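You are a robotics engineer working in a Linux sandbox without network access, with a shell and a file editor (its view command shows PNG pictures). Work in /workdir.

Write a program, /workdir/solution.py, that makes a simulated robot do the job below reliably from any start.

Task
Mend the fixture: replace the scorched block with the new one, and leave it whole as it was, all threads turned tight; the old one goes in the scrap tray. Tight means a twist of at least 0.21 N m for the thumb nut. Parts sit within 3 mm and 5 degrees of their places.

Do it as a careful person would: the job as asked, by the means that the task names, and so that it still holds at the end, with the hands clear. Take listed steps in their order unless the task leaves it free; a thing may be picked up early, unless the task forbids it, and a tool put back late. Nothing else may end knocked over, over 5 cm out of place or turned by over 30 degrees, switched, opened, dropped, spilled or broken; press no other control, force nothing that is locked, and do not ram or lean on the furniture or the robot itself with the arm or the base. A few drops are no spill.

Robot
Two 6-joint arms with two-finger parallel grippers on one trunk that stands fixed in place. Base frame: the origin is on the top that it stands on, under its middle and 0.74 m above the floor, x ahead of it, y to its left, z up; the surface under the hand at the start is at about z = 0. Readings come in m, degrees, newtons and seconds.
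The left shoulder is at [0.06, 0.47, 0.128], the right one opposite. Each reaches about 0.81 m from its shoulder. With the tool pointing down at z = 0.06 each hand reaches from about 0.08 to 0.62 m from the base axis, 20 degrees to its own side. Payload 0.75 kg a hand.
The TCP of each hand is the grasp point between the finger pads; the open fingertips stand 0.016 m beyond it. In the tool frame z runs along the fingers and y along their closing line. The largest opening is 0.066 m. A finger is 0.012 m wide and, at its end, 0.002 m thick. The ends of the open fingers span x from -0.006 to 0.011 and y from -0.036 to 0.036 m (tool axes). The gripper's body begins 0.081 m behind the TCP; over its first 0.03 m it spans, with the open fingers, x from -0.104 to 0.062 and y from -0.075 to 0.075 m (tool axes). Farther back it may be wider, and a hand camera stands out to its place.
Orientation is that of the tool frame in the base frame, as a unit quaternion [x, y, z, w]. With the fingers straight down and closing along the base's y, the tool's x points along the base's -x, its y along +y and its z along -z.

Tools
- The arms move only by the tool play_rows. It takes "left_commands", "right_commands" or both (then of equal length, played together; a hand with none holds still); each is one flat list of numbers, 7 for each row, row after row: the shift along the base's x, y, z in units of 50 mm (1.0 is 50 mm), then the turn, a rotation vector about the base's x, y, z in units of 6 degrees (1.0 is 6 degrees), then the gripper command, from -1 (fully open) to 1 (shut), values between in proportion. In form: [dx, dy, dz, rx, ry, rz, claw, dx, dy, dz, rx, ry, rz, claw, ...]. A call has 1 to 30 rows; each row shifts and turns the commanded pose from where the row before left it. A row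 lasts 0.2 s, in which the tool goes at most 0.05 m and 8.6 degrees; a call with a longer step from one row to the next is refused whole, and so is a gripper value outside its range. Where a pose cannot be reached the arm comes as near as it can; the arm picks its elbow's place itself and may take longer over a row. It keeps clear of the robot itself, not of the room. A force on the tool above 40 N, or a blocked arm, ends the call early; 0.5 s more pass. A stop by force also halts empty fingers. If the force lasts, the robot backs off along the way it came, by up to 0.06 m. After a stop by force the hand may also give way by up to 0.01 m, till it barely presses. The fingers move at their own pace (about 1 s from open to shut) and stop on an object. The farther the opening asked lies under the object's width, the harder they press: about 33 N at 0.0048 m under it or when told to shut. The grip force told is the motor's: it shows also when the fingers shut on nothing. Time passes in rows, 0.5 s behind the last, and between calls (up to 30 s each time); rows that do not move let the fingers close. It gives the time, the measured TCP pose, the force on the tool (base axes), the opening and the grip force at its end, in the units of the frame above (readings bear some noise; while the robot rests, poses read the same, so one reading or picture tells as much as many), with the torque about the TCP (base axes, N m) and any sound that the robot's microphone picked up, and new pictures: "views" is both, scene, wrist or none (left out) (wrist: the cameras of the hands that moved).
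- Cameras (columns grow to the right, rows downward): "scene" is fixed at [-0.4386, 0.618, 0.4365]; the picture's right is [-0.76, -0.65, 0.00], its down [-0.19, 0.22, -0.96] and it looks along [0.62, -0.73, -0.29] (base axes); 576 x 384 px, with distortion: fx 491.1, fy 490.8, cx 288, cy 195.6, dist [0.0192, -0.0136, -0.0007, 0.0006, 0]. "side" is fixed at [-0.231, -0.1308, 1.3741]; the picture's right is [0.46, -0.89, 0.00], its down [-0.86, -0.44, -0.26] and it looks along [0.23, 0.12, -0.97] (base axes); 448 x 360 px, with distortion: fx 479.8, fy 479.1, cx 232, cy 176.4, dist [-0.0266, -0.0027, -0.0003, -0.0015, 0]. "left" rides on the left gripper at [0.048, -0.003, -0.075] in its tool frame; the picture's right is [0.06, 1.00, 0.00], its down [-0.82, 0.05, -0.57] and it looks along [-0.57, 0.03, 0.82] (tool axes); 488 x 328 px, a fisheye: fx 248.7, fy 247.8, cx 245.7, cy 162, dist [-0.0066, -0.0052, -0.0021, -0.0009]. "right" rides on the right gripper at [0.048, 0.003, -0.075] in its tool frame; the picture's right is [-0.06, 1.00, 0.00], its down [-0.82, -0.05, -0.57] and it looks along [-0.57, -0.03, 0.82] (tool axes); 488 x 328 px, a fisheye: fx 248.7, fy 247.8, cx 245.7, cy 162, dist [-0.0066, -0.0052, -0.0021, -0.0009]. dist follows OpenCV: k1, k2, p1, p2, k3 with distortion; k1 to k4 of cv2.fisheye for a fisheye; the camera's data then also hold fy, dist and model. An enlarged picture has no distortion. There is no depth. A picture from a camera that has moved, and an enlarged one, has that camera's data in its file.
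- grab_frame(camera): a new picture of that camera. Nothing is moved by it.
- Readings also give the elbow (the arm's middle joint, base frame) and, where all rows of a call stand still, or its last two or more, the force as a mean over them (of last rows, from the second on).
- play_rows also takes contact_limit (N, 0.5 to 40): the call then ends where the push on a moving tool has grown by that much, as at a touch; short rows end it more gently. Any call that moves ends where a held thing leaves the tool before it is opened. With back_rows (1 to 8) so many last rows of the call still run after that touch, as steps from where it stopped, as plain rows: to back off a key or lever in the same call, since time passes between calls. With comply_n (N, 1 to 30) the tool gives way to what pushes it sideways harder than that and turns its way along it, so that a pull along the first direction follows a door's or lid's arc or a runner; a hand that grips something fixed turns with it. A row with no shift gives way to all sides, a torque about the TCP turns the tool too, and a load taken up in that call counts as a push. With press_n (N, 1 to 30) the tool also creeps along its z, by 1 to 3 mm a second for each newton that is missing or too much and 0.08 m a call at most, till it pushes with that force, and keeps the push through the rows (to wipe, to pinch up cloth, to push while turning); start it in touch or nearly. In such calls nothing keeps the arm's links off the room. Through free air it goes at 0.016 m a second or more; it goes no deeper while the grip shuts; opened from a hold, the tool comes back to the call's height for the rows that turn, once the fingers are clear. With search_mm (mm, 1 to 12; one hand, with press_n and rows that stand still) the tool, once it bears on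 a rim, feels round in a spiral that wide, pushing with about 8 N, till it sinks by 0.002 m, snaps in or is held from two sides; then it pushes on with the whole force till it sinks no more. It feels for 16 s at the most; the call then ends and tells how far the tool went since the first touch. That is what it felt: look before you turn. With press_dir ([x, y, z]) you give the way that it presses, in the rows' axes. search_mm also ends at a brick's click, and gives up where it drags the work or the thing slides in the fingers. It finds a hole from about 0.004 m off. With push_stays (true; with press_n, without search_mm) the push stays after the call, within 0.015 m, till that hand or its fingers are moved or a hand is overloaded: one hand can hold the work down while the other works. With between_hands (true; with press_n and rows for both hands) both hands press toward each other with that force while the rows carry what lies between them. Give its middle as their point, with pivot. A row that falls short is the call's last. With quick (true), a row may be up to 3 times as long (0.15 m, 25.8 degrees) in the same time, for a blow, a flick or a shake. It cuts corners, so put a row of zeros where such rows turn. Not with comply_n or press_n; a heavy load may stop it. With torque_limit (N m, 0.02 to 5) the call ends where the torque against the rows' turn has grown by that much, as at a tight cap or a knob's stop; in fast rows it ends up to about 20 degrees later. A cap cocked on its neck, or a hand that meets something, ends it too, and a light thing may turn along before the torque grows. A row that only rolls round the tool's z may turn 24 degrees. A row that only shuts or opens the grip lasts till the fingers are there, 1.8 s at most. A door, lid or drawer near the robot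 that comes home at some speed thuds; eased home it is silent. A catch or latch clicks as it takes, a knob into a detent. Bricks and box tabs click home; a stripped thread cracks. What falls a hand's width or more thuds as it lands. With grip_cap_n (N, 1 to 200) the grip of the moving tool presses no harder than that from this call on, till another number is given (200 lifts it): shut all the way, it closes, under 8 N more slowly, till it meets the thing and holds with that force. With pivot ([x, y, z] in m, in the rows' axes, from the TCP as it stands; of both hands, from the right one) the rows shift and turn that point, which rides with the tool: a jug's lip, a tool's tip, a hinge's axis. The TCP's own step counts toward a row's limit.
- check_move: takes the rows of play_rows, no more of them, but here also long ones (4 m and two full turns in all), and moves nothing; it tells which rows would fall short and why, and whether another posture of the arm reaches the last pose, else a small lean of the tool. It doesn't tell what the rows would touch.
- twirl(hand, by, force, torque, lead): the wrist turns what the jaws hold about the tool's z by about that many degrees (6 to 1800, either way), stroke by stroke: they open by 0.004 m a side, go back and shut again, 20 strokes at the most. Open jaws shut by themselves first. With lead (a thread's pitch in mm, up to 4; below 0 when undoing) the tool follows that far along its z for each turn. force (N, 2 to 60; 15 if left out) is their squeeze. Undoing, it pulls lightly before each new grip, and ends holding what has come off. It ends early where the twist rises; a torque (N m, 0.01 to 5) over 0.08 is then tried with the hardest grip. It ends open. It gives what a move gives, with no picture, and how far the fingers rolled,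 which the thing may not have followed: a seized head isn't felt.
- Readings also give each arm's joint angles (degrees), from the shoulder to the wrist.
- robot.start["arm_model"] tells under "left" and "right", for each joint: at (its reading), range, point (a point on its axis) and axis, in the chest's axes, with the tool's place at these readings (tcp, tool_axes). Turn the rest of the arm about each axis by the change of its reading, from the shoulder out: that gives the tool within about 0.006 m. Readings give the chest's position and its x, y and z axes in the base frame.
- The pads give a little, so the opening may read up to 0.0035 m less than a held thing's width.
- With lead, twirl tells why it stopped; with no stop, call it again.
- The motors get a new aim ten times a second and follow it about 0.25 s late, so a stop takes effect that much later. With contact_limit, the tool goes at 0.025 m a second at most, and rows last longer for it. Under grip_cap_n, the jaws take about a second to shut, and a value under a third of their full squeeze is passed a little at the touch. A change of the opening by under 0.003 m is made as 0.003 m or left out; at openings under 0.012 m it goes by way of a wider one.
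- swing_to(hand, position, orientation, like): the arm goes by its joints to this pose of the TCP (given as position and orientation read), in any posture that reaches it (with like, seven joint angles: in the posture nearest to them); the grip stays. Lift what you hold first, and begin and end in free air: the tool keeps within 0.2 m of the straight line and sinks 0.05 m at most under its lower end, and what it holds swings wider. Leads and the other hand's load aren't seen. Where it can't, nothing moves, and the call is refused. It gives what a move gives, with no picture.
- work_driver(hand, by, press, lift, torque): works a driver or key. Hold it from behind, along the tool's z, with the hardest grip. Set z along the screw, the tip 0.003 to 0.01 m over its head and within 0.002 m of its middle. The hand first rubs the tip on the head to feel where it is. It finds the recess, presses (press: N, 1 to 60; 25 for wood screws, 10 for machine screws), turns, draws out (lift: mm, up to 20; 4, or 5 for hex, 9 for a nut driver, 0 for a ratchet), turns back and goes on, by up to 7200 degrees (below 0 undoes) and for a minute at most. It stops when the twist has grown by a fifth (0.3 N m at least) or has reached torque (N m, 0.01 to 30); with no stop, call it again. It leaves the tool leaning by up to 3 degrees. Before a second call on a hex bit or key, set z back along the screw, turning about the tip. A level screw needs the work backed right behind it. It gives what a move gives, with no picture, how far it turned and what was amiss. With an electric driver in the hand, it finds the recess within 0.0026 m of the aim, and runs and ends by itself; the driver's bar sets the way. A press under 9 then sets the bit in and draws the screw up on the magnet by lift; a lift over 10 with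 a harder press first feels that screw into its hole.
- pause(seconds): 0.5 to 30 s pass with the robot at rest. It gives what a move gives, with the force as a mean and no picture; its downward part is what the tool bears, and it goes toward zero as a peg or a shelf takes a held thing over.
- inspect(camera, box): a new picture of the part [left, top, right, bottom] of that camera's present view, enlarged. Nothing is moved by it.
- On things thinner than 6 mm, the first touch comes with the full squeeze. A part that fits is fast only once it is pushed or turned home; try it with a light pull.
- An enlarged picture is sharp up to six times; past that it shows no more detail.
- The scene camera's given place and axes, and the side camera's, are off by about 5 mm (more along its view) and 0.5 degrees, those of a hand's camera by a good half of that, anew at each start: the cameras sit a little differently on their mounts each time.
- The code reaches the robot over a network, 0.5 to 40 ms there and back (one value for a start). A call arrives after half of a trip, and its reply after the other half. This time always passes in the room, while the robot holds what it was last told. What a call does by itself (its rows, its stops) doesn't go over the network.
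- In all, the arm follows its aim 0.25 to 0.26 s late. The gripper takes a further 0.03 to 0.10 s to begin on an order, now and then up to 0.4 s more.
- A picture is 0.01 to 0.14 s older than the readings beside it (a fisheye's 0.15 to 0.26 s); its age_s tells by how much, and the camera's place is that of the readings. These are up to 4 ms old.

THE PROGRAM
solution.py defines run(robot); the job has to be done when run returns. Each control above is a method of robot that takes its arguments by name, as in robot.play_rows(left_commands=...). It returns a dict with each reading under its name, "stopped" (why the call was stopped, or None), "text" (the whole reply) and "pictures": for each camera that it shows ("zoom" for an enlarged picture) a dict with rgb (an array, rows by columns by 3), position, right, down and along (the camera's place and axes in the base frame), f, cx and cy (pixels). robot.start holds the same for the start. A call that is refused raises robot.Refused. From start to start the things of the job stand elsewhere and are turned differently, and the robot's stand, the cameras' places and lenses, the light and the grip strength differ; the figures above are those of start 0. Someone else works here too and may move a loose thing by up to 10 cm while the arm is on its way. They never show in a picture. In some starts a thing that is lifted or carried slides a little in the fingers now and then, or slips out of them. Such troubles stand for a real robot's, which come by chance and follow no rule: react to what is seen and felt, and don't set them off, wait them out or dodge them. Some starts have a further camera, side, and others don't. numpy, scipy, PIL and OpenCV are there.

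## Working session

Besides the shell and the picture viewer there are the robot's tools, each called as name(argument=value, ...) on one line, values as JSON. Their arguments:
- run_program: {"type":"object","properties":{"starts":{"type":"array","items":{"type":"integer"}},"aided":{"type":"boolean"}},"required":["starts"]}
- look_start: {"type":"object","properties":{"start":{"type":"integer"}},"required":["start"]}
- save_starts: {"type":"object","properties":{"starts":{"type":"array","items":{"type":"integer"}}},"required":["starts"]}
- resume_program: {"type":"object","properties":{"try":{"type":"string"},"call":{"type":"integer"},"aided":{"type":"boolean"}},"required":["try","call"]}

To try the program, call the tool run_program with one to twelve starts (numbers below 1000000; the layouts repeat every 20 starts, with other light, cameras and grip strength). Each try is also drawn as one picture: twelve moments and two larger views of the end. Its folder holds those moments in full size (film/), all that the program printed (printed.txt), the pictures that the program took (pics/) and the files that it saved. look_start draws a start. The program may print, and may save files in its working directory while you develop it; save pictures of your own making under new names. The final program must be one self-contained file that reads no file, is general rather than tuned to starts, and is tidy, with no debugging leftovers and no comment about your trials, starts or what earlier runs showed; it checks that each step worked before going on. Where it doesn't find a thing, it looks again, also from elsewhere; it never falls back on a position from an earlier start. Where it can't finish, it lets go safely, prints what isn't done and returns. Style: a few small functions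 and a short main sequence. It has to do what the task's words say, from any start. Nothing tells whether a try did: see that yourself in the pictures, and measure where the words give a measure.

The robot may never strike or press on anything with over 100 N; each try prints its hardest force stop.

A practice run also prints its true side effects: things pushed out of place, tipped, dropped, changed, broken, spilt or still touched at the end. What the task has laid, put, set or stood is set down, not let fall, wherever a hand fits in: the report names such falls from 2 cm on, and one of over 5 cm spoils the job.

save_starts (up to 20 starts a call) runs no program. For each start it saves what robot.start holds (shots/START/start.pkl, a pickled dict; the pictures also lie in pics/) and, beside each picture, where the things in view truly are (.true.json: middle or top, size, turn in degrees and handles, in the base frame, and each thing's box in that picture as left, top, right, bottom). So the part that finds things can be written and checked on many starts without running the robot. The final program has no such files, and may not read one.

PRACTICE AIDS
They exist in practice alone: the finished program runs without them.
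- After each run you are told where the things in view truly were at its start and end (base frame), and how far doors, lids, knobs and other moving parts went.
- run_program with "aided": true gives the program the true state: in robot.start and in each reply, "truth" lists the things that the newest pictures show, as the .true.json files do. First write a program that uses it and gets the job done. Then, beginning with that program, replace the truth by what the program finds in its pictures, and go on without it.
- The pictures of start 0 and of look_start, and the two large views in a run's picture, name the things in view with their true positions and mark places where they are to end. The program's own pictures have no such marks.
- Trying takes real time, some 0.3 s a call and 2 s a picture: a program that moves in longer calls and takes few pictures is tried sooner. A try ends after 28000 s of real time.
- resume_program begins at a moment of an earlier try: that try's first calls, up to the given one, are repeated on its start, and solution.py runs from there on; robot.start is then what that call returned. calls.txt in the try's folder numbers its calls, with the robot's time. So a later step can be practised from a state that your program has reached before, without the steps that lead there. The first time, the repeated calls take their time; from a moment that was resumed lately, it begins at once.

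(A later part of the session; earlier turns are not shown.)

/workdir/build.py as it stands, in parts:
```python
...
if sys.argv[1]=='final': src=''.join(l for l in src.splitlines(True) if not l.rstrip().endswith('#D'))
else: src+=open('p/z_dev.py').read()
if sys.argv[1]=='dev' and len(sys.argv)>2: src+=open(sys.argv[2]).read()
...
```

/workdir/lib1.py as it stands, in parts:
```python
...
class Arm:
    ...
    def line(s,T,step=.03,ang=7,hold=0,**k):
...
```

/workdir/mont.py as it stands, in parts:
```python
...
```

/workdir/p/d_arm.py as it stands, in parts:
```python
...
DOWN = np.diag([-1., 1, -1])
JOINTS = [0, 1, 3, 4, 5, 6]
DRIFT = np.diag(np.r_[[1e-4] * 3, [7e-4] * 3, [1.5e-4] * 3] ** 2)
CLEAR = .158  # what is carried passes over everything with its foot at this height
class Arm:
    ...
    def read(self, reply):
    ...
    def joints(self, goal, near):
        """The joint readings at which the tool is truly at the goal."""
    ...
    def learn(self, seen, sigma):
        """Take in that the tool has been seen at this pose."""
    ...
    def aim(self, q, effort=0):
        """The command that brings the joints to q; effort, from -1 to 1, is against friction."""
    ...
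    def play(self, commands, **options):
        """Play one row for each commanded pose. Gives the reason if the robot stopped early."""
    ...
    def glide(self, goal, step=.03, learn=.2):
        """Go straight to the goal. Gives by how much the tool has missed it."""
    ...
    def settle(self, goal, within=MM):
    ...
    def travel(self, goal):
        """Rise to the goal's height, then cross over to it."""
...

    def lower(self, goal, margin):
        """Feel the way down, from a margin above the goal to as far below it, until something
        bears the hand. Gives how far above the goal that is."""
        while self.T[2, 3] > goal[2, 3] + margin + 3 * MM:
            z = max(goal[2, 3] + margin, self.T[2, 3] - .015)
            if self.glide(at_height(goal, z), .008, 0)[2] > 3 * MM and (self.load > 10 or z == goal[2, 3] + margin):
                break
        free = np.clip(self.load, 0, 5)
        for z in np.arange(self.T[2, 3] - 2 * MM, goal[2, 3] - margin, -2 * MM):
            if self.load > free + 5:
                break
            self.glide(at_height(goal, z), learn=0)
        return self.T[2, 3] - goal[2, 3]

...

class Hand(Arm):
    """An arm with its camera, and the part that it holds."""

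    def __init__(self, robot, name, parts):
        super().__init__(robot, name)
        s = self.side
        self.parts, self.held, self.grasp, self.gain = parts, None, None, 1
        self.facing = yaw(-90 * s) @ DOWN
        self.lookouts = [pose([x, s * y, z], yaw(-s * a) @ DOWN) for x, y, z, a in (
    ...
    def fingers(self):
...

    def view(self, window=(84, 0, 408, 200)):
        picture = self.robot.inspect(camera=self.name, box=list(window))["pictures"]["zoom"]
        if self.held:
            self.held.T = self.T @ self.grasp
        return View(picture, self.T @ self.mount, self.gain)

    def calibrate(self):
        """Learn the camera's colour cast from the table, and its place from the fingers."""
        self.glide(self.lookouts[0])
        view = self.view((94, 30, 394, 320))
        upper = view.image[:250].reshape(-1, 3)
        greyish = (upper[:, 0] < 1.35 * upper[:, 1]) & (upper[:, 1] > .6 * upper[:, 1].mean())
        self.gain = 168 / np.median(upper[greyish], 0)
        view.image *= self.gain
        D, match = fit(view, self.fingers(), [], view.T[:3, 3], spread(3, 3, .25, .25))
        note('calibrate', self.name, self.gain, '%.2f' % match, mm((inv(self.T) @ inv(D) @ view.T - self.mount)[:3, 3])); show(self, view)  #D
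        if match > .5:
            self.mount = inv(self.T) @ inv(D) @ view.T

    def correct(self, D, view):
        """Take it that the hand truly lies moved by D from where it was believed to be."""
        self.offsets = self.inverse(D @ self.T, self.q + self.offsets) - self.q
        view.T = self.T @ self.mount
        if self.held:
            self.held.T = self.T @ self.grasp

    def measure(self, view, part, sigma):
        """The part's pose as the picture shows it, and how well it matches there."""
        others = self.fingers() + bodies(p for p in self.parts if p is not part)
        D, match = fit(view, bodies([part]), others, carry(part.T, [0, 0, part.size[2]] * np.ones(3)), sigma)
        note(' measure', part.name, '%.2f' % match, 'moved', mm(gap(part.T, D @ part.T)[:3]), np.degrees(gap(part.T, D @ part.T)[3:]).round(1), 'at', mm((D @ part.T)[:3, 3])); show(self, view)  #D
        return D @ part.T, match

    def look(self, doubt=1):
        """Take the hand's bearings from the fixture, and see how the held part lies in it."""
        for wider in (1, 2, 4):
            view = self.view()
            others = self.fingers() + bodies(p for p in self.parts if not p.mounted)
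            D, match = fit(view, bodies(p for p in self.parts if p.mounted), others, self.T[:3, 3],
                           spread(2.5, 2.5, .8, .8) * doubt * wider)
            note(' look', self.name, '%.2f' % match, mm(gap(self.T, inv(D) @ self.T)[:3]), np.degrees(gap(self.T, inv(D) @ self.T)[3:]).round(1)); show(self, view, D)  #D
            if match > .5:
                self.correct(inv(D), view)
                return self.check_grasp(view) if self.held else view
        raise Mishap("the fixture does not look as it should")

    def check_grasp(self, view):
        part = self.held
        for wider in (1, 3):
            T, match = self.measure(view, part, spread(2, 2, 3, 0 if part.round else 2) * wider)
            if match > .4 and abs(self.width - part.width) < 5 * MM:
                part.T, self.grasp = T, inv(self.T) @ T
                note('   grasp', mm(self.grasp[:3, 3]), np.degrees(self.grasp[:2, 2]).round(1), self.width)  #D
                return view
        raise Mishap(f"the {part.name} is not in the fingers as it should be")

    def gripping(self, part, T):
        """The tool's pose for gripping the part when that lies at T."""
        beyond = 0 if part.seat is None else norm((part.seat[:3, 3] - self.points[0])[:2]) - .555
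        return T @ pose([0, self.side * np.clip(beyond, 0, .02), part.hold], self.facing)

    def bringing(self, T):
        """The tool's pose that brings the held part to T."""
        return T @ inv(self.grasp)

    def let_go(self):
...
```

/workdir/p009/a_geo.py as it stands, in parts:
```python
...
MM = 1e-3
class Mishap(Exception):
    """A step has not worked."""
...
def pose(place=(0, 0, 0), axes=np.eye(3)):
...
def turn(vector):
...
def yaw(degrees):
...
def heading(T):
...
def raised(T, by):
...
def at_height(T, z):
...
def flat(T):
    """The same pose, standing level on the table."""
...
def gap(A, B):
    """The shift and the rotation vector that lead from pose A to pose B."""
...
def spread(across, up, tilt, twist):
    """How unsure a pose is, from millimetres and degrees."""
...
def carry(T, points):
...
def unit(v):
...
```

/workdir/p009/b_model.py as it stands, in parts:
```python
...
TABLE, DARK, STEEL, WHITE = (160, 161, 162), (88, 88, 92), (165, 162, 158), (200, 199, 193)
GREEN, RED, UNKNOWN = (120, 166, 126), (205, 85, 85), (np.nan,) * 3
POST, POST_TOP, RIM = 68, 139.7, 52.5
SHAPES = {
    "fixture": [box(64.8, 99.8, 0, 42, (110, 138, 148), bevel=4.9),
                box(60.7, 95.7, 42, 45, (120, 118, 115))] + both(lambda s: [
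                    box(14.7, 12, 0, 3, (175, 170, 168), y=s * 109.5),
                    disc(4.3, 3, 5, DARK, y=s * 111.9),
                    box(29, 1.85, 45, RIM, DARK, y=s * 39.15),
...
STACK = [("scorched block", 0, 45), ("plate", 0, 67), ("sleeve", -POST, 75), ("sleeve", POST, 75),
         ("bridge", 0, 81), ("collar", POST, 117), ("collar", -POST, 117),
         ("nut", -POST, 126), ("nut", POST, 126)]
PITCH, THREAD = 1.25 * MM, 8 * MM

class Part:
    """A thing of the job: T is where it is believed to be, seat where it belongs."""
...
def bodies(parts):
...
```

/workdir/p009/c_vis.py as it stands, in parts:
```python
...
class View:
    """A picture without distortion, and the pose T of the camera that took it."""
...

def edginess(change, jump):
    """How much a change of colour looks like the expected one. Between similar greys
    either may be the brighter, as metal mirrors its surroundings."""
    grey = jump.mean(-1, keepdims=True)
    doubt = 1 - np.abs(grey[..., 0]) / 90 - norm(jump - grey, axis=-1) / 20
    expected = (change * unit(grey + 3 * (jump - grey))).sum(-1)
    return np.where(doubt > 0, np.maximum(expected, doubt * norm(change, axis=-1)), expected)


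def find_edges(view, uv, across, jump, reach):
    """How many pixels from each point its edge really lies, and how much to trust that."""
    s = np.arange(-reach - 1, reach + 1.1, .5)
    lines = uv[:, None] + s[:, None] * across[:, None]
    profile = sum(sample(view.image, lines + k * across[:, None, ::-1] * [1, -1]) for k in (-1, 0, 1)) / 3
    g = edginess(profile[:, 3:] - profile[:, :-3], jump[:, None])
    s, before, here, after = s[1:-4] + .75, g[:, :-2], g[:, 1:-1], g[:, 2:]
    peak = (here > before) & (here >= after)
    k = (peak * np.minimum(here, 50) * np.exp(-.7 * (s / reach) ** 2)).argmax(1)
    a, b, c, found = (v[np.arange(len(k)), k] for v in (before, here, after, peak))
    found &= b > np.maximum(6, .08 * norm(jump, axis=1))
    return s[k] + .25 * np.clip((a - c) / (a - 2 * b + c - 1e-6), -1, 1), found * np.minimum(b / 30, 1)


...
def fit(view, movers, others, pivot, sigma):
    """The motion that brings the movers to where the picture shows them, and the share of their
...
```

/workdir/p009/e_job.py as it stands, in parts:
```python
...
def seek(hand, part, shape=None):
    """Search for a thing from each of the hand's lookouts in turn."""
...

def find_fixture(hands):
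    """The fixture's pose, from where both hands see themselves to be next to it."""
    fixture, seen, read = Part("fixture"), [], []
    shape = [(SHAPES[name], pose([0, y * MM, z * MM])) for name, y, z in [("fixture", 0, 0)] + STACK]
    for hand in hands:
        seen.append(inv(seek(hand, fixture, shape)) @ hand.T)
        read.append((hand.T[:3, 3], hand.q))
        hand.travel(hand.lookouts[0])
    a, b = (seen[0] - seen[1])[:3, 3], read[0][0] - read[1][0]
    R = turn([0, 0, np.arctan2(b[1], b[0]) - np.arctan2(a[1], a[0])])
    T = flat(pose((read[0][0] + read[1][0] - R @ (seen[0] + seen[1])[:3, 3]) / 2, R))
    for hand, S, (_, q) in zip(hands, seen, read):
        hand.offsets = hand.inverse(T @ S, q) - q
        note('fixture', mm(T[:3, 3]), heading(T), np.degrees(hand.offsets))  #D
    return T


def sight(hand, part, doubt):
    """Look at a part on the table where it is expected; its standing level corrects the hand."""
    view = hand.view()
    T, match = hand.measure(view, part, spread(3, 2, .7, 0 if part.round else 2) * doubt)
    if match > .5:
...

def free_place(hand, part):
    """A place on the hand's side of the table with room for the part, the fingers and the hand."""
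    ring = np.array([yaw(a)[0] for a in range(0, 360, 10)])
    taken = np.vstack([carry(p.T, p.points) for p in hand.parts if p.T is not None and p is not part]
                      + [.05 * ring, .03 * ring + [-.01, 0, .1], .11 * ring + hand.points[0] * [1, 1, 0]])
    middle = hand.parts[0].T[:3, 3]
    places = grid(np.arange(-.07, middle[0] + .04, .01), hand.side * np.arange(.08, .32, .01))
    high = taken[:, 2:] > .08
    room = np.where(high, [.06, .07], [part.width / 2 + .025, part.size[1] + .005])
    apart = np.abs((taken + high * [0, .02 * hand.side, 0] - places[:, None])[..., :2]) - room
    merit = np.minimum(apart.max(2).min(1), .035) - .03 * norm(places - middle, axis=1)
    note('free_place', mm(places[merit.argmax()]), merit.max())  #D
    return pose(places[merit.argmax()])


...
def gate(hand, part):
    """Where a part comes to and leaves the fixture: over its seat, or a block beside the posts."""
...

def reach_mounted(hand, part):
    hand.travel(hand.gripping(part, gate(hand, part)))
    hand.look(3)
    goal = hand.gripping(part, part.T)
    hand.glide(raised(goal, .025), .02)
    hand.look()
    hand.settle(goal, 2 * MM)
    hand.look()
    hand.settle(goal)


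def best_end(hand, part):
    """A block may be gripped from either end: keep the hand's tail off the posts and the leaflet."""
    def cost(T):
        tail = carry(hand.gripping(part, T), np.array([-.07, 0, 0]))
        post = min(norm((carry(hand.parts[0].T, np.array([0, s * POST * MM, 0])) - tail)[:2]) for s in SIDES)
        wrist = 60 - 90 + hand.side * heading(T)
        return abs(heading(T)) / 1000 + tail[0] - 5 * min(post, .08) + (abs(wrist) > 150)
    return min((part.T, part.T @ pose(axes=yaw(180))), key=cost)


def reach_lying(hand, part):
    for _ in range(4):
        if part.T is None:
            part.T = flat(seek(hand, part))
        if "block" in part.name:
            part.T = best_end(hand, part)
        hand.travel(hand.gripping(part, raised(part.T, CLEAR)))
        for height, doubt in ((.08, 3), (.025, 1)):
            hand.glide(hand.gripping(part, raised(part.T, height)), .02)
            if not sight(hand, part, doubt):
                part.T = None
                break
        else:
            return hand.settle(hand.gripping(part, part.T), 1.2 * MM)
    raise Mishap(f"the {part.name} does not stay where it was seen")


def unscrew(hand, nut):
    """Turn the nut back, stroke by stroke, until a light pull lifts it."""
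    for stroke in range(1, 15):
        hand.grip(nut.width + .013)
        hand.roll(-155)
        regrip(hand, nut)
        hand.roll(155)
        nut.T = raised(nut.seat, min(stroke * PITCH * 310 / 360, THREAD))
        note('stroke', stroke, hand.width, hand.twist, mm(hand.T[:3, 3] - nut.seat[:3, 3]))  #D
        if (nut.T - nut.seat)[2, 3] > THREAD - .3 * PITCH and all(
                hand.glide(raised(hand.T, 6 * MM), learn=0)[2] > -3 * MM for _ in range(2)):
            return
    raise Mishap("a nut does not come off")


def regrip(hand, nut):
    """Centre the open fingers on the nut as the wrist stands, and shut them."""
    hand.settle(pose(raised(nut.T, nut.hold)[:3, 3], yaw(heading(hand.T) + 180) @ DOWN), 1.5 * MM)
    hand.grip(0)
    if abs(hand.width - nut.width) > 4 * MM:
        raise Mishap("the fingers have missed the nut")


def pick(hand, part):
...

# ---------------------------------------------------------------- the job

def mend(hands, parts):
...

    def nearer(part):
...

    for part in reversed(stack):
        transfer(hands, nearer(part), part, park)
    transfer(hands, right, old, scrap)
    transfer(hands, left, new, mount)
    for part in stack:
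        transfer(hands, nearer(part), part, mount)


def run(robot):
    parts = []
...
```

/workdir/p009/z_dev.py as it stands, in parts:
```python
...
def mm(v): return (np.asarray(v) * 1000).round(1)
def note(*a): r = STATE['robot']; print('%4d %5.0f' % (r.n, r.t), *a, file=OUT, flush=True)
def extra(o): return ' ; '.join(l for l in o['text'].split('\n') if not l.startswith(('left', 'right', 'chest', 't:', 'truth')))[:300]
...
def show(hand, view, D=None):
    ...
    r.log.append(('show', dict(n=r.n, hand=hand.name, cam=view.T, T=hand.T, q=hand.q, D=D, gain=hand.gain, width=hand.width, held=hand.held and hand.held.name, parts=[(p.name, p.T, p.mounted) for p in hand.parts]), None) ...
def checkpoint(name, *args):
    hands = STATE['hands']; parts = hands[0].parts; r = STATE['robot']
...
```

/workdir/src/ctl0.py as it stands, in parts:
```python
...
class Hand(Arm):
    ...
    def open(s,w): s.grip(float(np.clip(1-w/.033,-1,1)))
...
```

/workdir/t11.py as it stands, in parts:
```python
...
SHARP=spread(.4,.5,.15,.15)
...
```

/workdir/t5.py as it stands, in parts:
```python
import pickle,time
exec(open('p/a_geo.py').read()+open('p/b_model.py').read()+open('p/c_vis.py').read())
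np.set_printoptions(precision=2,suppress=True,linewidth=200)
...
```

```bash
cd /workdir && cat > t12.py <<'E'
import pickle,numpy as np,sys,types,cv2
st,log=pickle.load(open(f'runs/{sys.argv[1]}/log.pkl','rb'))
for n,k,o in log:
    if n=='inspect' and str(k['n']) in sys.argv[2:]: cv2.imwrite('tmp/raw%d.png'%k['n'],cv2.imdecode(o['pictures']['zoom']['rgb'],1))
E
python3 t12.py 009_start1 434 440 && python3 mont.py tmp/m.png 2 1.3 tmp/raw434.png runs/009_start1/d0434.jpg tmp/raw440.png runs/009_start1/d0440.jpg
```

```text
(no output)
```

View /workdir/tmp/m.png

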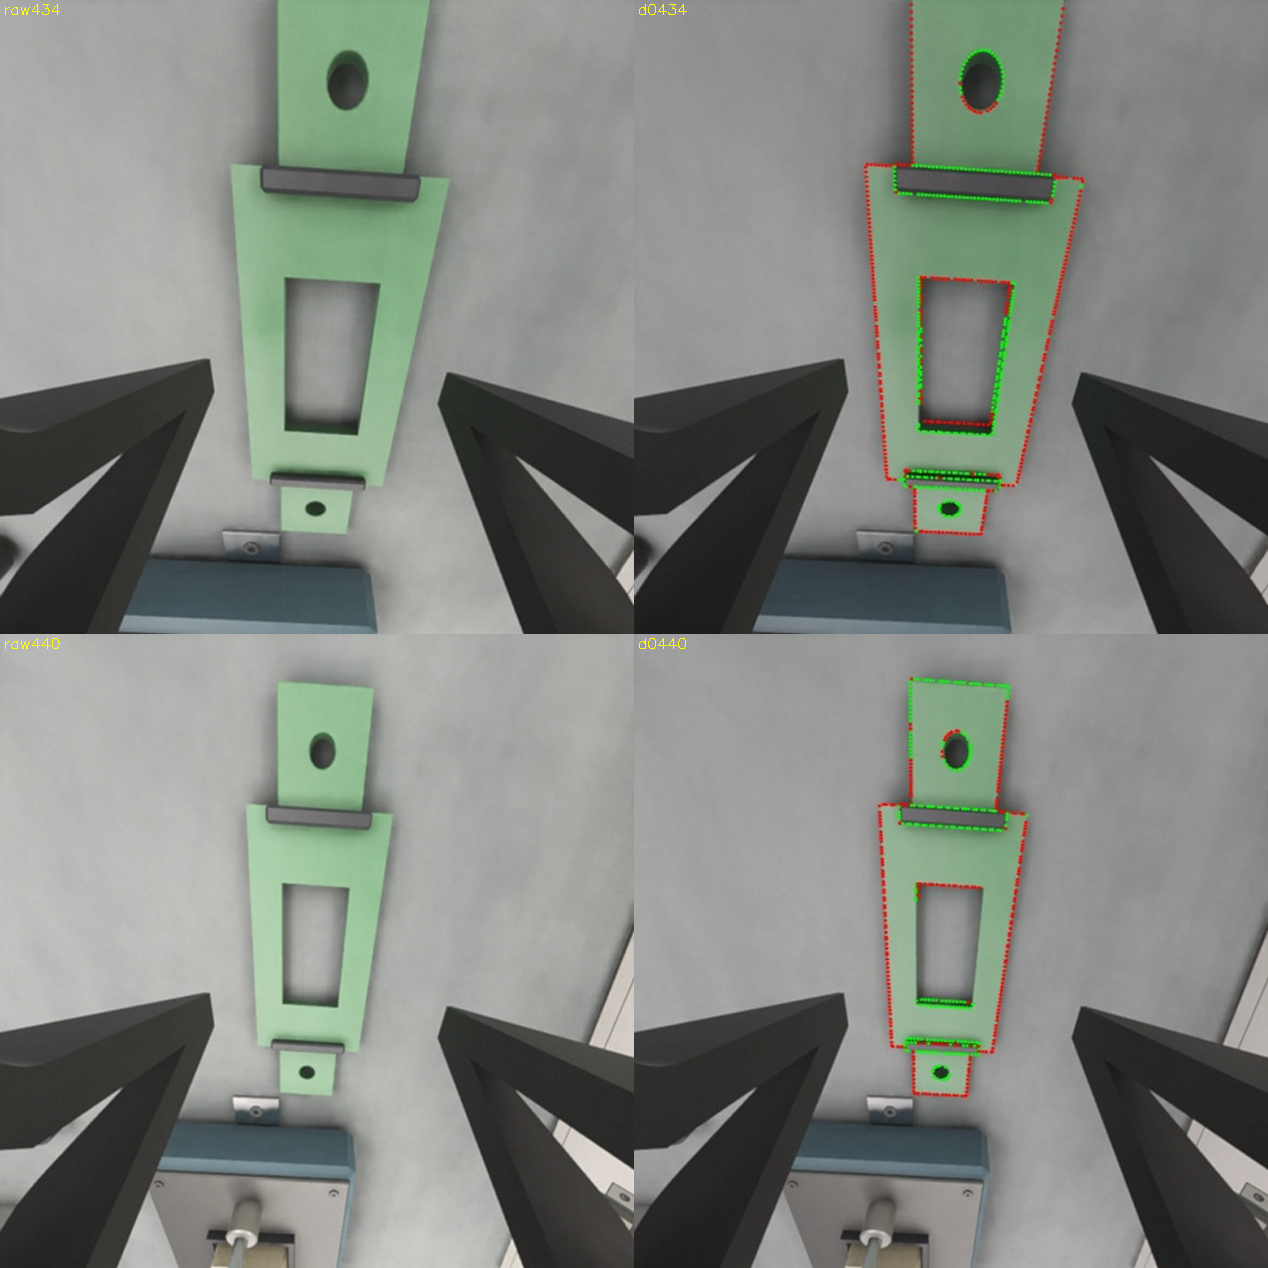

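```bash
cd /workdir && cat > t13.py <<'E'
import re,sys,numpy as np,cv2,glob
im=np.full((500,900,3),255,'u1')
for f in sys.argv[1:]:
  for l in open(f):
    m=re.search(r'glide \[(.*?)\] miss \[(.*?)\] z (\S+) F \[(.*?)\]',l)
    if m:
        w,mi,F=[np.array(m[i].replace(',',' ').split(),float) for i in (1,2,4)]
        if w[2]<-1: cv2.circle(im,(int(300+mi[2]*60),int(380-F[2]*20)),2,(0,0,255) if float(m[3])<60 else (255,0,0),-1)
for v in range(-4,10): cv2.line(im,(300+v*60,0),(300+v*60,500),(0,0,0) if v==0 else (210,210,210))
for v in range(-4,20,2): cv2.line(im,(0,380-v*20),(900,380-v*20),(0,0,0) if v==0 else (210,210,210)); cv2.putText(im,str(v),(0,380-v*20),0,.4,(0,0,0))
cv2.imwrite('tmp/m.png',im)
E
python3 t13.py runs/009*/out.txt; awk '$1>=488 && $1<=498' runs/009_start0/out.txt | cut -c1-120;  awk '$1>=76 && $1<=92' runs/009_start0/out.txt | cut -c1-120
```

```text
 488   554    glide [ 0.2  0.3 -4.6] miss [-0.3 -0.   0.4] z 151.3 F [0.3, -2.0, 1.6]
 488   554 ENTERED plate 1
 489   555    glide [  0.3   0.  -15. ] miss [-0.6  0.8  1. ] z 137.3 F [0.8, -0.9, 2.0]
 490   556    glide [  0.6  -0.8 -15. ] miss [-0.5  0.5  1.3] z 123.6 F [-0.1, 1.2, -0.8]
 491   557    glide [  0.5  -0.5 -15. ] miss [-0.2  0.6  2.5] z 111.1 F [0.6, -1.0, 1.4]
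 492   558    glide [  0.2  -0.6 -15. ] miss [-0.2  0.9  0.6] z 96.8 F [0.2, -0.8, 1.1]
 493   559    glide [ 0.2 -0.9 -8.5] miss [-0.2  0.9  1.5] z 89.8 F [0.5, -0.1, 1.5]
 494   560    glide [ 0.2 -0.9 -2. ] miss [-0.2  0.9  1.8] z 89.6 F [1.1, 3.8, 2.2]
 495   560    glide [ 0.2 -0.9 -3.8] miss [0.  1.  1.5] z 87.3 F [0.3, 0.4, 1.1]
 496   561    glide [-0.  -1.  -3.5] miss [0.2 0.9 1.5] z 85.2 F [-0.4, 2.0, 1.3]
 497   562    glide [-0.2 -0.9 -3.5] miss [0.1 1.  2.5] z 84.2 F [-0.3, 1.9, 11.2]
 497   562 LOWERED plate 0.0
  76   117    glide [   0.5    0.5 -134.3] miss [1.6 1.  2.2] z 47.5 F [0.8, -0.4, 1.7]
  77   117  measure nut 0.95 moved [0.  0.  0.1] [ 0.1 -0.1 -0. ] at [ 51.2 180.6  27.3]
  77   117    grasp [-1.8  0.1 20.3] [-0.8 -0.1] 0.0293
  78   118    glide [ -1.6  -1.  -15. ] miss [0.7 0.9 2.4] z 35.0 F [0.2, -1.5, 2.4]
  79   119    glide [-0.7 -0.9 -2. ] miss [0.6 1.3 1.9] z 34.8 F [-0.7, 2.7, 0.4]
  80   120    glide [-0.6 -1.3 -3.9] miss [0.5 1.5 2.9] z 33.9 F [-0.1, 1.9, 0.2]
  81   121    glide [-0.5 -1.5 -4.9] miss [0.4 0.9 3.6] z 32.5 F [0.4, 0.3, 2.2]
  82   121    glide [-0.4 -0.9 -5.6] miss [0.7 0.2 3.5] z 30.5 F [-0.5, -0.3, 1.1]
  83   122    glide [-0.7 -0.2 -5.5] miss [ 0.5 -0.5  3.4] z 28.3 F [0.1, 1.7, 1.8]
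  84   123    glide [-0.5  0.5 -5.4] miss [ 0.2 -1.5  4.3] z 27.2 F [0.3, 0.7, 2.2]
  85   123    glide [-0.2  1.5 -6.3] miss [ 0.1 -0.8  4.1] z 25.0 F [0.8, -0.8, 1.9]
  86   124    glide [-0.1  0.8 -6.1] miss [-0.1 -0.9  4.5] z 23.5 F [0.3, -0.5, 2.1]
  87   125    glide [ 0.1  0.9 -6.5] miss [ 0.  -2.1  4.5] z 21.5 F [-0.1, -0.8, 1.9]
  88   126    glide [-0.   2.1 -6.5] miss [-0.3 -1.8  5.5] z 20.4 F [-0.5, -0.7, 6.6]
  89   126    glide [ 0.3  1.8 -7.5] miss [-0.2 -1.8  7.4] z 20.3 F [0.4, 3.2, 15.1]
  92   130    glide [ 0.  0. 50.] miss [-1.   1.8  1.4] z 73.0 F [-0.3, -0.5, -3.7]
```

View /workdir/tmp/m.png

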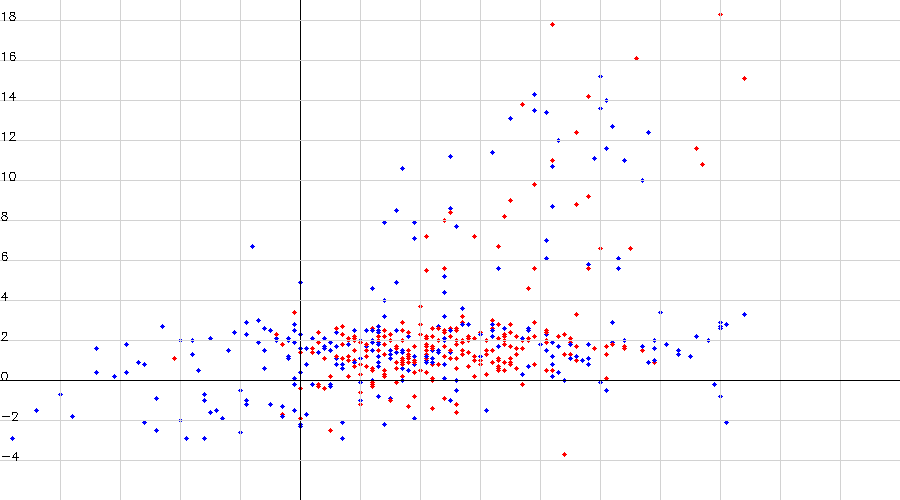

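```bash
cd /workdir && python3 - <<'E'
s=open('p/c_vis.py').read()
a=s.index('def edginess'); b=s.index('def find_edges')
s=s[:a]+'''def edginess(change, jump):
    """How much a change of colour looks like the expected one. Shadows and shine may reverse the
    brightness, so the right hue counts alone, and so does any change between similar greys."""
    grey = jump.mean(-1, keepdims=True)
    hue = jump - grey
    doubt = 1 - np.abs(grey[..., 0]) / 90 - norm(hue, axis=-1) / 20
    otherwise = np.where(doubt > 0, doubt * norm(change, axis=-1), (change * unit(hue)).sum(-1))
    return np.maximum((change * unit(grey + 3 * hue)).sum(-1), otherwise)


'''+s[b:]
open('p/c_vis.py','w').write(s)
s=open('p/b_model.py').read()
s=s.replace("(120, 166, 126), (205","(132, 176, 138), (205")
open('p/b_model.py','w').write(s)

s=open('p/d_arm.py').read()
s=s.replace("DRIFT = np","SHARP = spread(.4, .5, .15, .15)  # how well one look at the fixture places the hand\nDRIFT = np")
a=s.index('    def lower(self'); b=s.index('class Hand(Arm)')
s=s[:a]+'''    def lower(self, goal, beyond):
        """Feel the way down until something bears the hand, at most so far beyond the goal.
        Gives how far above the goal that is."""
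        for z in np.arange(self.T[2, 3] - 3 * MM, goal[2, 3] - beyond, -2.5 * MM):
            self.glide(at_height(goal, z), learn=0)
            if self.load > 7:
                break
        return self.T[2, 3] - goal[2, 3]

    def grip(self, opening):
        self.claw = float(np.clip(1 - opening / .033, -1, 1))
        self.play([self.command])

    def roll(self, to, rise=0., pace=23, **options):
        """Turn the wrist to that angle, counted anticlockwise as seen from above."""
        q = self.joints(raised(self.T, rise), self.q)
        start = self.aim(q, np.clip(np.degrees(q - self.q) / .2, -1, 1))
        by = to - self.side * np.degrees(self.q[5])
        angles = np.linspace(0, -by, int(abs(by) / pace) + 2)
        return self.play([start @ pose(axes=yaw(a)) for a in angles], **options)


'''+s[b:]
a=s.index('    def view(self'); b=s.index('    def calibrate')
s=s[:a]+'''    def view(self, window=(84, 0, 408, 200)):
        """A picture taken at rest: the camera lags behind the readings."""
        self.read(self.robot.pause(seconds=.5))
        picture = self.robot.inspect(camera=self.name, box=list(window))["pictures"]["zoom"]
        if self.held:
            self.held.T = self.T @ self.grasp
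        return View(picture, self.T @ self.mount, self.gain)

'''+s[b:]
a=s.index('    def correct(self'); b=s.index('    def gripping')
s=s[:a]+'''    def measure(self, view, part, sigma):
        """The part's pose as the picture shows it, and how well it matches there."""
        others = self.fingers() + bodies(p for p in self.parts if p is not part)
        sigma = np.r_[sigma[:5], 1e-6] if part.round else sigma
        D, match = fit(view, bodies([part]), others, carry(part.T, part.size * [0, 0, 1]), sigma)
        note(' measure', part.name, '%.2f' % match, 'moved', mm(gap(part.T, D @ part.T)[:3]), np.degrees(gap(part.T, D @ part.T)[3:]).round(1), 'at', mm((D @ part.T)[:3, 3])); show(self, view)  #D
        return D @ part.T, match

    def look(self):
        """Take the hand's bearings from the fixture. Gives the view, placed by the fixture."""
        for _ in range(4):
            view = self.check_grasp() if self.held else self.view()
            others = self.fingers() + bodies(p for p in self.parts if not p.mounted)
            D, match = fit(view, bodies(p for p in self.parts if p.mounted), others, self.T[:3, 3],
                           SHARP + 2 * np.sqrt(np.diag(self.doubt()[1])))
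            note(' look', self.name, '%.2f' % match, mm(gap(self.T, inv(D) @ self.T)[:3]), np.degrees(gap(self.T, inv(D) @ self.T)[3:]).round(1)); show(self, view, D)  #D
            if match > .55:
                view.T = inv(D) @ view.T
                self.learn(inv(D) @ self.T, SHARP)
                return view
            self.cov = 2 * self.cov + 12 * DRIFT
        raise Mishap("the fixture does not look as it should")

    def check_grasp(self):
        """See how the held part lies in the fingers. Gives the view."""
        view, part = self.view(), self.held
        for wider in (1, 3):
            T, match = self.measure(view, part, spread(2, 2, 3, 2) * wider)
            if match > .5 and self.feels(part):
                part.T, self.grasp = T, inv(self.T) @ T
                note('   grasp', mm(self.grasp[:3, 3]), np.degrees(self.grasp[:2, 2]).round(1), self.width)  #D
                return view
        raise Mishap(f"the {part.name} is not in the fingers as it should be")

    def feels(self, part):
        return self.claw == 1 and abs(self.width + MM - part.width) < 3 * MM

'''+s[b:]
open('p/d_arm.py','w').write(s)

s=open('p/e_job.py').read()
a=s.index('def find_fixture'); b=s.index('def free_place')
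s=s[:a]+'''def find_fixture(hands):
    """The fixture's pose, from where both hands see themselves to be next to it."""
    shape = [(SHAPES[name], pose([0, y * MM, z * MM])) for name, y, z in [("fixture", 0, 0)] + STACK]
    seen = [inv(seek(hand, Part("fixture"), shape)) @ hand.T for hand in hands]
    a, b = (seen[0] - seen[1])[:3, 3], (hands[0].T - hands[1].T)[:3, 3]
    R = turn([0, 0, np.arctan2(b[1], b[0]) - np.arctan2(a[1], a[0])])
    T = flat(pose(np.mean([hand.T[:3, 3] - R @ S[:3, 3] for hand, S in zip(hands, seen)], 0), R))
    for hand, S in zip(hands, seen):
        hand.learn(T @ S, spread(4, 4, .7, .7))
        note('fixture', mm(T[:3, 3]), heading(T), np.degrees(hand.errors[:6]))  #D
    return T


def sight(hand, part, doubt):
    """Look at a loose part where it is expected. Tells whether it is there."""
    T, match = hand.measure(hand.view(), part, spread(3, 2, .7, 2) * doubt)
    part.T = raised(flat(T), T[2, 3]) if match > .5 else None
    return match > .5


'''+s[b:]
a=s.index('def reach_mounted'); b=s.index('def best_end')
s=s[:a]+'''def reach_mounted(hand, part):
    hand.travel(hand.gripping(part, gate(hand, part)))
    hand.look()
    goal = hand.gripping(part, part.T)
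    hand.glide(raised(goal, .022), .02)
    hand.look()
    hand.settle(goal)


'''+s[b:]
a=s.index('def reach_lying'); b=s.index('# ---------------------------------------------------------------- the job')
s=s[:a]+'''def reach_lying(hand, part):
    if part.T is None:
        part.T = flat(seek(hand, part))
    if "block" in part.name:
        part.T = best_end(hand, part)
    hand.travel(hand.gripping(part, at_height(part.T, CLEAR)))
    for height, doubt in ((.08, 3), (.025, 1)):
        hand.glide(hand.gripping(part, raised(part.T, height)), .02)
        if not sight(hand, part, doubt):
            raise Mishap(f"the {part.name} is not where it was")
    hand.settle(hand.gripping(part, part.T), 1.2 * MM)


def regrip(hand, nut, wrist):
    """Open the fingers, wind the wrist to that angle, centre it on the nut and shut them again."""
    hand.grip(nut.width + .013)
    hand.roll(wrist)
    hand.settle(pose(raised(nut.T, nut.hold)[:3, 3], yaw(heading(hand.T) + 180) @ DOWN), 1.5 * MM)
    hand.grip(0)
    if not hand.feels(nut):
        raise Mishap("the fingers have missed the nut")


def unscrew(hand, nut):
    """Turn the nut back, stroke by stroke, until a light pull lifts it."""
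    for _ in range(14):
        regrip(hand, nut, -SWEEP)
        hand.roll(SWEEP, LEAD)
        out = (nut.T - nut.seat)[2, 3] + LEAD
        nut.T = raised(nut.seat, min(out, THREAD))
        note('stroke', mm(out), hand.width, hand.twist, mm(hand.T[:3, 3] - nut.seat[:3, 3]))  #D
        if out > THREAD and all(hand.glide(raised(hand.T, 5 * MM), learn=0)[2] > -3 * MM for _ in range(2)):
            return
    raise Mishap("a nut does not come off")


def pick(hand, part):
    """Take a part from the fixture or from the table and lift it clear."""
    hand.claw = float(max(-1, 1 - (part.width + .022) / .033))
    mounted = part.mounted
    (reach_mounted if mounted else reach_lying)(hand, part)
    if mounted and part.name == "nut":
        unscrew(hand, part)
    hand.grip(0)
    if not hand.feels(part):
        raise Mishap(f"the fingers have missed the {part.name}")
    hand.held, hand.grasp, part.mounted = part, inv(hand.gripping(part, np.eye(4))), False
    if mounted and "block" in part.name:
        hand.glide(raised(hand.T, .018), .008)
        hand.glide(hand.bringing(gate(hand, part)), .015)
    else:
        hand.glide(at_height(hand.T, CLEAR + part.hold), .008 if mounted else .02)
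    if mounted and part.name == "nut":
        hand.roll(-20 * hand.side)
    hand.check_grasp()
    checkpoint('picked', hand, part)  #D


def set_down(hand, part, place):
    """Stand the held part at a place, feeling for the surface."""
    hand.travel(hand.bringing(at_height(place, CLEAR)))
    hand.glide(hand.bringing(raised(place, .03)), .02)
    hand.check_grasp()
    hand.glide(hand.bringing(raised(place, .008)), .01)
    if hand.lower(hand.bringing(place), .014) > .008:
        raise Mishap(f"something is in the way of the {part.name}")
    hand.let_go()
    hand.glide(raised(hand.T, .05), .012)
    if not sight(hand, part, 1.5):
        raise Mishap(f"the {part.name} has not stayed where it was put")


def feed(hand, part, rest):
    """Lower the held part over its posts or into its pocket. Where it catches,
    lift it a little and try again, each time a little farther to one side."""
    catch = part.entry
    for k in range(14):
        line = pose(yaw(137.5 * k)[0] * .6 * MM * max(k - 1, 0) ** .5) @ rest
        hand.glide(hand.bringing(at_height(line, catch + 9 * MM)), .015)
        hand.look()
        hand.settle(hand.bringing(at_height(line, catch + 2.5 * MM)), .8 * MM)
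        note('  dab', k, mm((line - rest)[:3, 3]), 'from', mm(gap(at_height(line, catch), hand.T @ hand.grasp)[:3]), np.degrees(gap(line, hand.T @ hand.grasp)[3:]).round(1))  #D
        catch = rest[2, 3] + hand.lower(hand.bringing(line), 6 * MM)
        note('LOWERED', part.name, k, mm(catch - rest[2, 3]), mm(catch - part.entry))  #D
        if catch < rest[2, 3] + 2.5 * MM:
            return
    raise Mishap(f"the {part.name} does not go down to its seat")


def seated(hand, part):
    """Look whether the part is on its seat; a nut may be anywhere along its thread."""
    part.mounted, slack = False, THREAD / 2 * (part.name == "nut")
    part.T = raised(part.seat, slack)
    T, match = hand.measure(hand.look(), part, spread(1, 1 + slack / MM, 1, 1))
    off = gap(part.T, T)
    part.mounted = match > .5 and norm(off[:2]) < 2.6 * MM and abs(off[2]) < 2 * MM + slack and norm(off[3:]) < .07
    note('SEATED', part.name, part.mounted, mm(gap(part.seat, T)[:3]), '%.2f' % match)  #D
    part.T = at_height(part.seat, T[2, 3]) if part.mounted and slack else part.seat if part.mounted else None
    return part.mounted


def mount(hand, part):
    """Put the held part in its place on the fixture, and see that it sits there."""
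    hand.travel(hand.bringing(gate(hand, part)))
    hand.look()
    feed(hand, part, raised(part.seat, THREAD * (part.name == "nut")))
    hand.let_go()
    hand.glide(raised(hand.T, .025), .012)
    if not seated(hand, part):
        raise Mishap(f"the {part.name} is not on its seat")


def tighten(hand, nut):
    checkpoint('tighten', hand, nut)  #D
    for stroke in range(1, 14):
        regrip(hand, nut, SWEEP)
        near = (nut.T - nut.seat)[2, 3] < 2.2 * MM
        stopped = hand.roll(-SWEEP, -LEAD, 6 if near else 23, torque_limit=.15)
        note('stroke', stroke, mm((nut.T - nut.seat)[2, 3]), hand.width, hand.twist, mm(hand.T[:3, 3] - nut.seat[:3, 3]), stopped, np.degrees(hand.q[5]))  #D
        if stopped:
            checkpoint('snug', hand, nut)  #D
            hand.play([hand.aim(hand.q)])
            for _ in range(20):
                hand.play([hand.command @ pose(axes=yaw(1.5))] * 2)
                note('   snug', np.degrees(hand.q[5]).round(1), hand.o[hand.name + '_torque'], hand.width, extra(hand.o))  #D
                if abs(hand.twist) > .36:
                    return hand.let_go()
        hand.grip(nut.width + .013)
        T, match = hand.measure(hand.view(), nut, spread(.5, 2, .5, 0))
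        nut.T = at_height(nut.seat, T[2, 3])
    raise Mishap("a nut does not get tight")


def take_off(hand, part):
    hand.held or pick(hand, part)
    set_down(hand, part, free_place(hand, part))


def scrap(hand, part):
    hand.held or pick(hand, part)
    tray = next(p for p in hand.parts if p.name == "tray")
    across = (heading(tray.T) + 180) % 180 - 90
    set_down(hand, part, pose(raised(tray.T, 4 * MM)[:3, 3], yaw(across)))


def put_on(hand, part):
    if not part.mounted:
        hand.held or pick(hand, part)
        mount(hand, part)
    if part.name == "nut":
        tighten(hand, part)


def recover(hand, part):
    """After a mishap, rise clear. If the part is not in the fingers, see whether it is on its seat."""
    if not (hand.held and hand.feels(part)):
        hand.held = None
        hand.grip(max(part.width, hand.width) + .014)
    hand.glide(at_height(hand.T, CLEAR + part.hold), .008)
    if not hand.held:
        hand.travel(hand.gripping(part, gate(hand, part)))
        seated(hand, part)


def perform(step, hands, hand, part):
    """Do one step with one hand while the other keeps out of the way; try again after a mishap."""
    checkpoint(step.__name__, hand, part)  #D
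    for other in hands:
        if other is not hand and norm((other.T - other.lookouts[0])[:3, 3]) > .04:
            other.travel(other.lookouts[0])
    for _ in range(3):
        try:
            return step(hand, part)
        except Mishap as trouble:
            print("Trying again:", trouble)
            note('MISHAP', trouble); checkpoint('mishap', hand, part); snap(hand)  #D
            recover(hand, part)
    raise Mishap(f"too many mishaps with the {part.name}")


'''+s[b:]
a=s.index('    for part in reversed(stack):'); b=s.index('def run(robot)')
s=s[:a]+'''    for part in reversed(stack):
        perform(take_off, hands, nearer(part), part)
    perform(scrap, hands, right, old)
    perform(put_on, hands, left, new)
    for part in stack:
        perform(put_on, hands, nearer(part), part)


'''+s[b:]
s=s.replace("""    for hand in hands:
        hand.travel(hand.lookouts[0])
""","""    for hand in hands:
        hand.travel(hand.lookouts[0])
    snap(hands[0])  #D
""")
open('p/e_job.py','w').write(s)
s=open('p/z_dev.py').read()
s=s.replace("def checkpoint(","""def snap(hand):
    r = STATE['robot']; o = r.grab_frame(camera='scene'); cv2.imwrite('s%04d.jpg' % r.n, o['pictures']['scene']['rgb'][:, :, ::-1])
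    for t in o.get('truth', []): note('    truth', t['name'], t.get('centre'), t.get('yaw'), t.get('tilt'), t.get('foot_top_z'))
def checkpoint(""")
open('p/z_dev.py','w').write(s)
s=open('p/b_model.py').read()
s=s.replace("PITCH, THREAD = 1.25 * MM, 8 * MM","# The length of a nut's way on its thread, the wrist's sweep to either side, and the way per stroke.\nTHREAD, SWEEP, LEAD = 8 * MM, 155, 1.25 * MM * 310 / 360")
open('p/b_model.py','w').write(s)
E
python3 build.py dev; cat t6.py | head -40; python3 t11.py 009_start1 | grep -v table | tail -22
```

```text
962 lines
from t5 import *
for n,name in ((5,'fixture'),(6,'fixture'),(5,'new block'),(6,'tray'),(210,'bridge'),(210,'collar'),(284,'plate'),(284,'nut')):
    p=Part(name); shape=[(p.solids,np.eye(4))]+([(SHAPES[a],pose([0,y*MM,z*MM])) for a,y,z in STACK] if name=='fixture' else [])
    k=views[n]; v=View(k['pic'],k['cam'],WB[k['hand']]); t=time.time(); print(n,name)
    for T in likely_places(v,shape,p.size,[yaw(a) for a in ([0] if p.round else range(-90,90,15))],fing(k['tool'],k['w'])):
        D,q=fit(v,[(s,T@S) for s,S in shape],fing(k['tool'],k['w']),T[:3,3],spread(7,5,2,0 if p.round else 6)); print('       ->',mm((D@T)[:3,3]),round(heading(D@T)),'%.2f'%q)
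    print(time.time()-t)
183 r        0.81 [-0.1 -0.5  0.2] [ 0.11  0.09 -0.12] [1.1 1.2 1.3]
187 r        0.84 [0.4 0.7 0.5] [ 0.17 -0.05 -0.  ] [1.1 1.4 1.2]
213 l        0.84 [-0.6  0.6  0.3] [ 0.01  0.3  -0.09] [1.1 1.2 1.3]
217 l        0.85 [ 0.2 -0.   0.6] [-0.22 -0.11  0.01] [1.1 1.2 1.2]
242 l        0.92 [ 0.6 -0.1 -0.9] [ 0.09 -0.07  0.13] [2.1 1.5 1.8]
244 l        0.90 [-0.1 -1.4  0.6] [ 0.13 -0.14  0.04] [1.3 1.1 1.4]
246 l        0.87 [-0.  -0.3  0.1] [0.28 0.17 0.05] [1.1 1.1 1.2]
269 l        0.84 [ 0.4  0.3 -0.8] [ 0.06 -0.04  0.05] [1.3 1.1 1.3]
271 l        0.83 [-0.1  0.1 -0.4] [-0.06  0.02 -0.07] [1.1 1.1 1.1]
300 r        0.81 [-0.5 -1.  -0.5] [ 0.03  0.1  -0.18] [1.1 1.2 1.2]
302 r        0.82 [0.2 0.6 0.4] [ 0.15 -0.08 -0.06] [1.1 1.1 1.1]
304 r        0.80 [-0.1 -0.   0.4] [ 0.05  0.06 -0.07] [1.1 1.2 1.1]
330 l        0.89 [-0.1  0.2 -0.7] [ 0.08 -0.06 -0.03] [1.2 1.1 1.2]
332 l        0.87 [-0.2 -0.2  0.3] [-0.07  0.25  0.08] [1.1 1.1 1.2]
334 l        0.80 [ 0.2 -0.2 -0.7] [-0.21  0.08 -0.17] [1.1 1.1 1.2]
362 r        0.89 [ 0.4  0.4 -0.6] [0.   0.01 0.03] [1.5 1.9 1.4]
364 r        0.86 [-0.   0.2  0.7] [0.07 0.02 0.09] [1.2 1.5 1.4]
411 l new bl 0.88 [ 0.2 -0.1 -0.6] [ 0.02 -0.13  0.18] [1.1 1.3 1.1]
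413 l new bl 0.90 [-0.2  0.1  0.8] [0.02 0.1  0.02] [1.1 1.1 1.1]
428 l        0.88 [-0.2  0.1 -0.3] [-0.08 -0.08 -0.08] [1.1 1.1 1.1]
[-0.4  -0.63 -0.07  2.65 -0.88 -1.12] [ 4.95  1.32 -3.06]
[-1.14 -0.17 -0.72  4.17 -0.1   1.45] [ 4.   -6.93 -3.33]
```

```bash
cd /workdir && sed -i 's/T, match = hand.measure(hand.view(), nut, spread(.5, 2, .5, 0))/T, match = hand.measure(hand.look(), nut, spread(.5, 2, .5, 0))/' p/e_job.py && python3 build.py dev && python3 -m pyflakes solution.py 2>&1 | head
```

```text
962 lines
python3.13: No module named pyflakes
```

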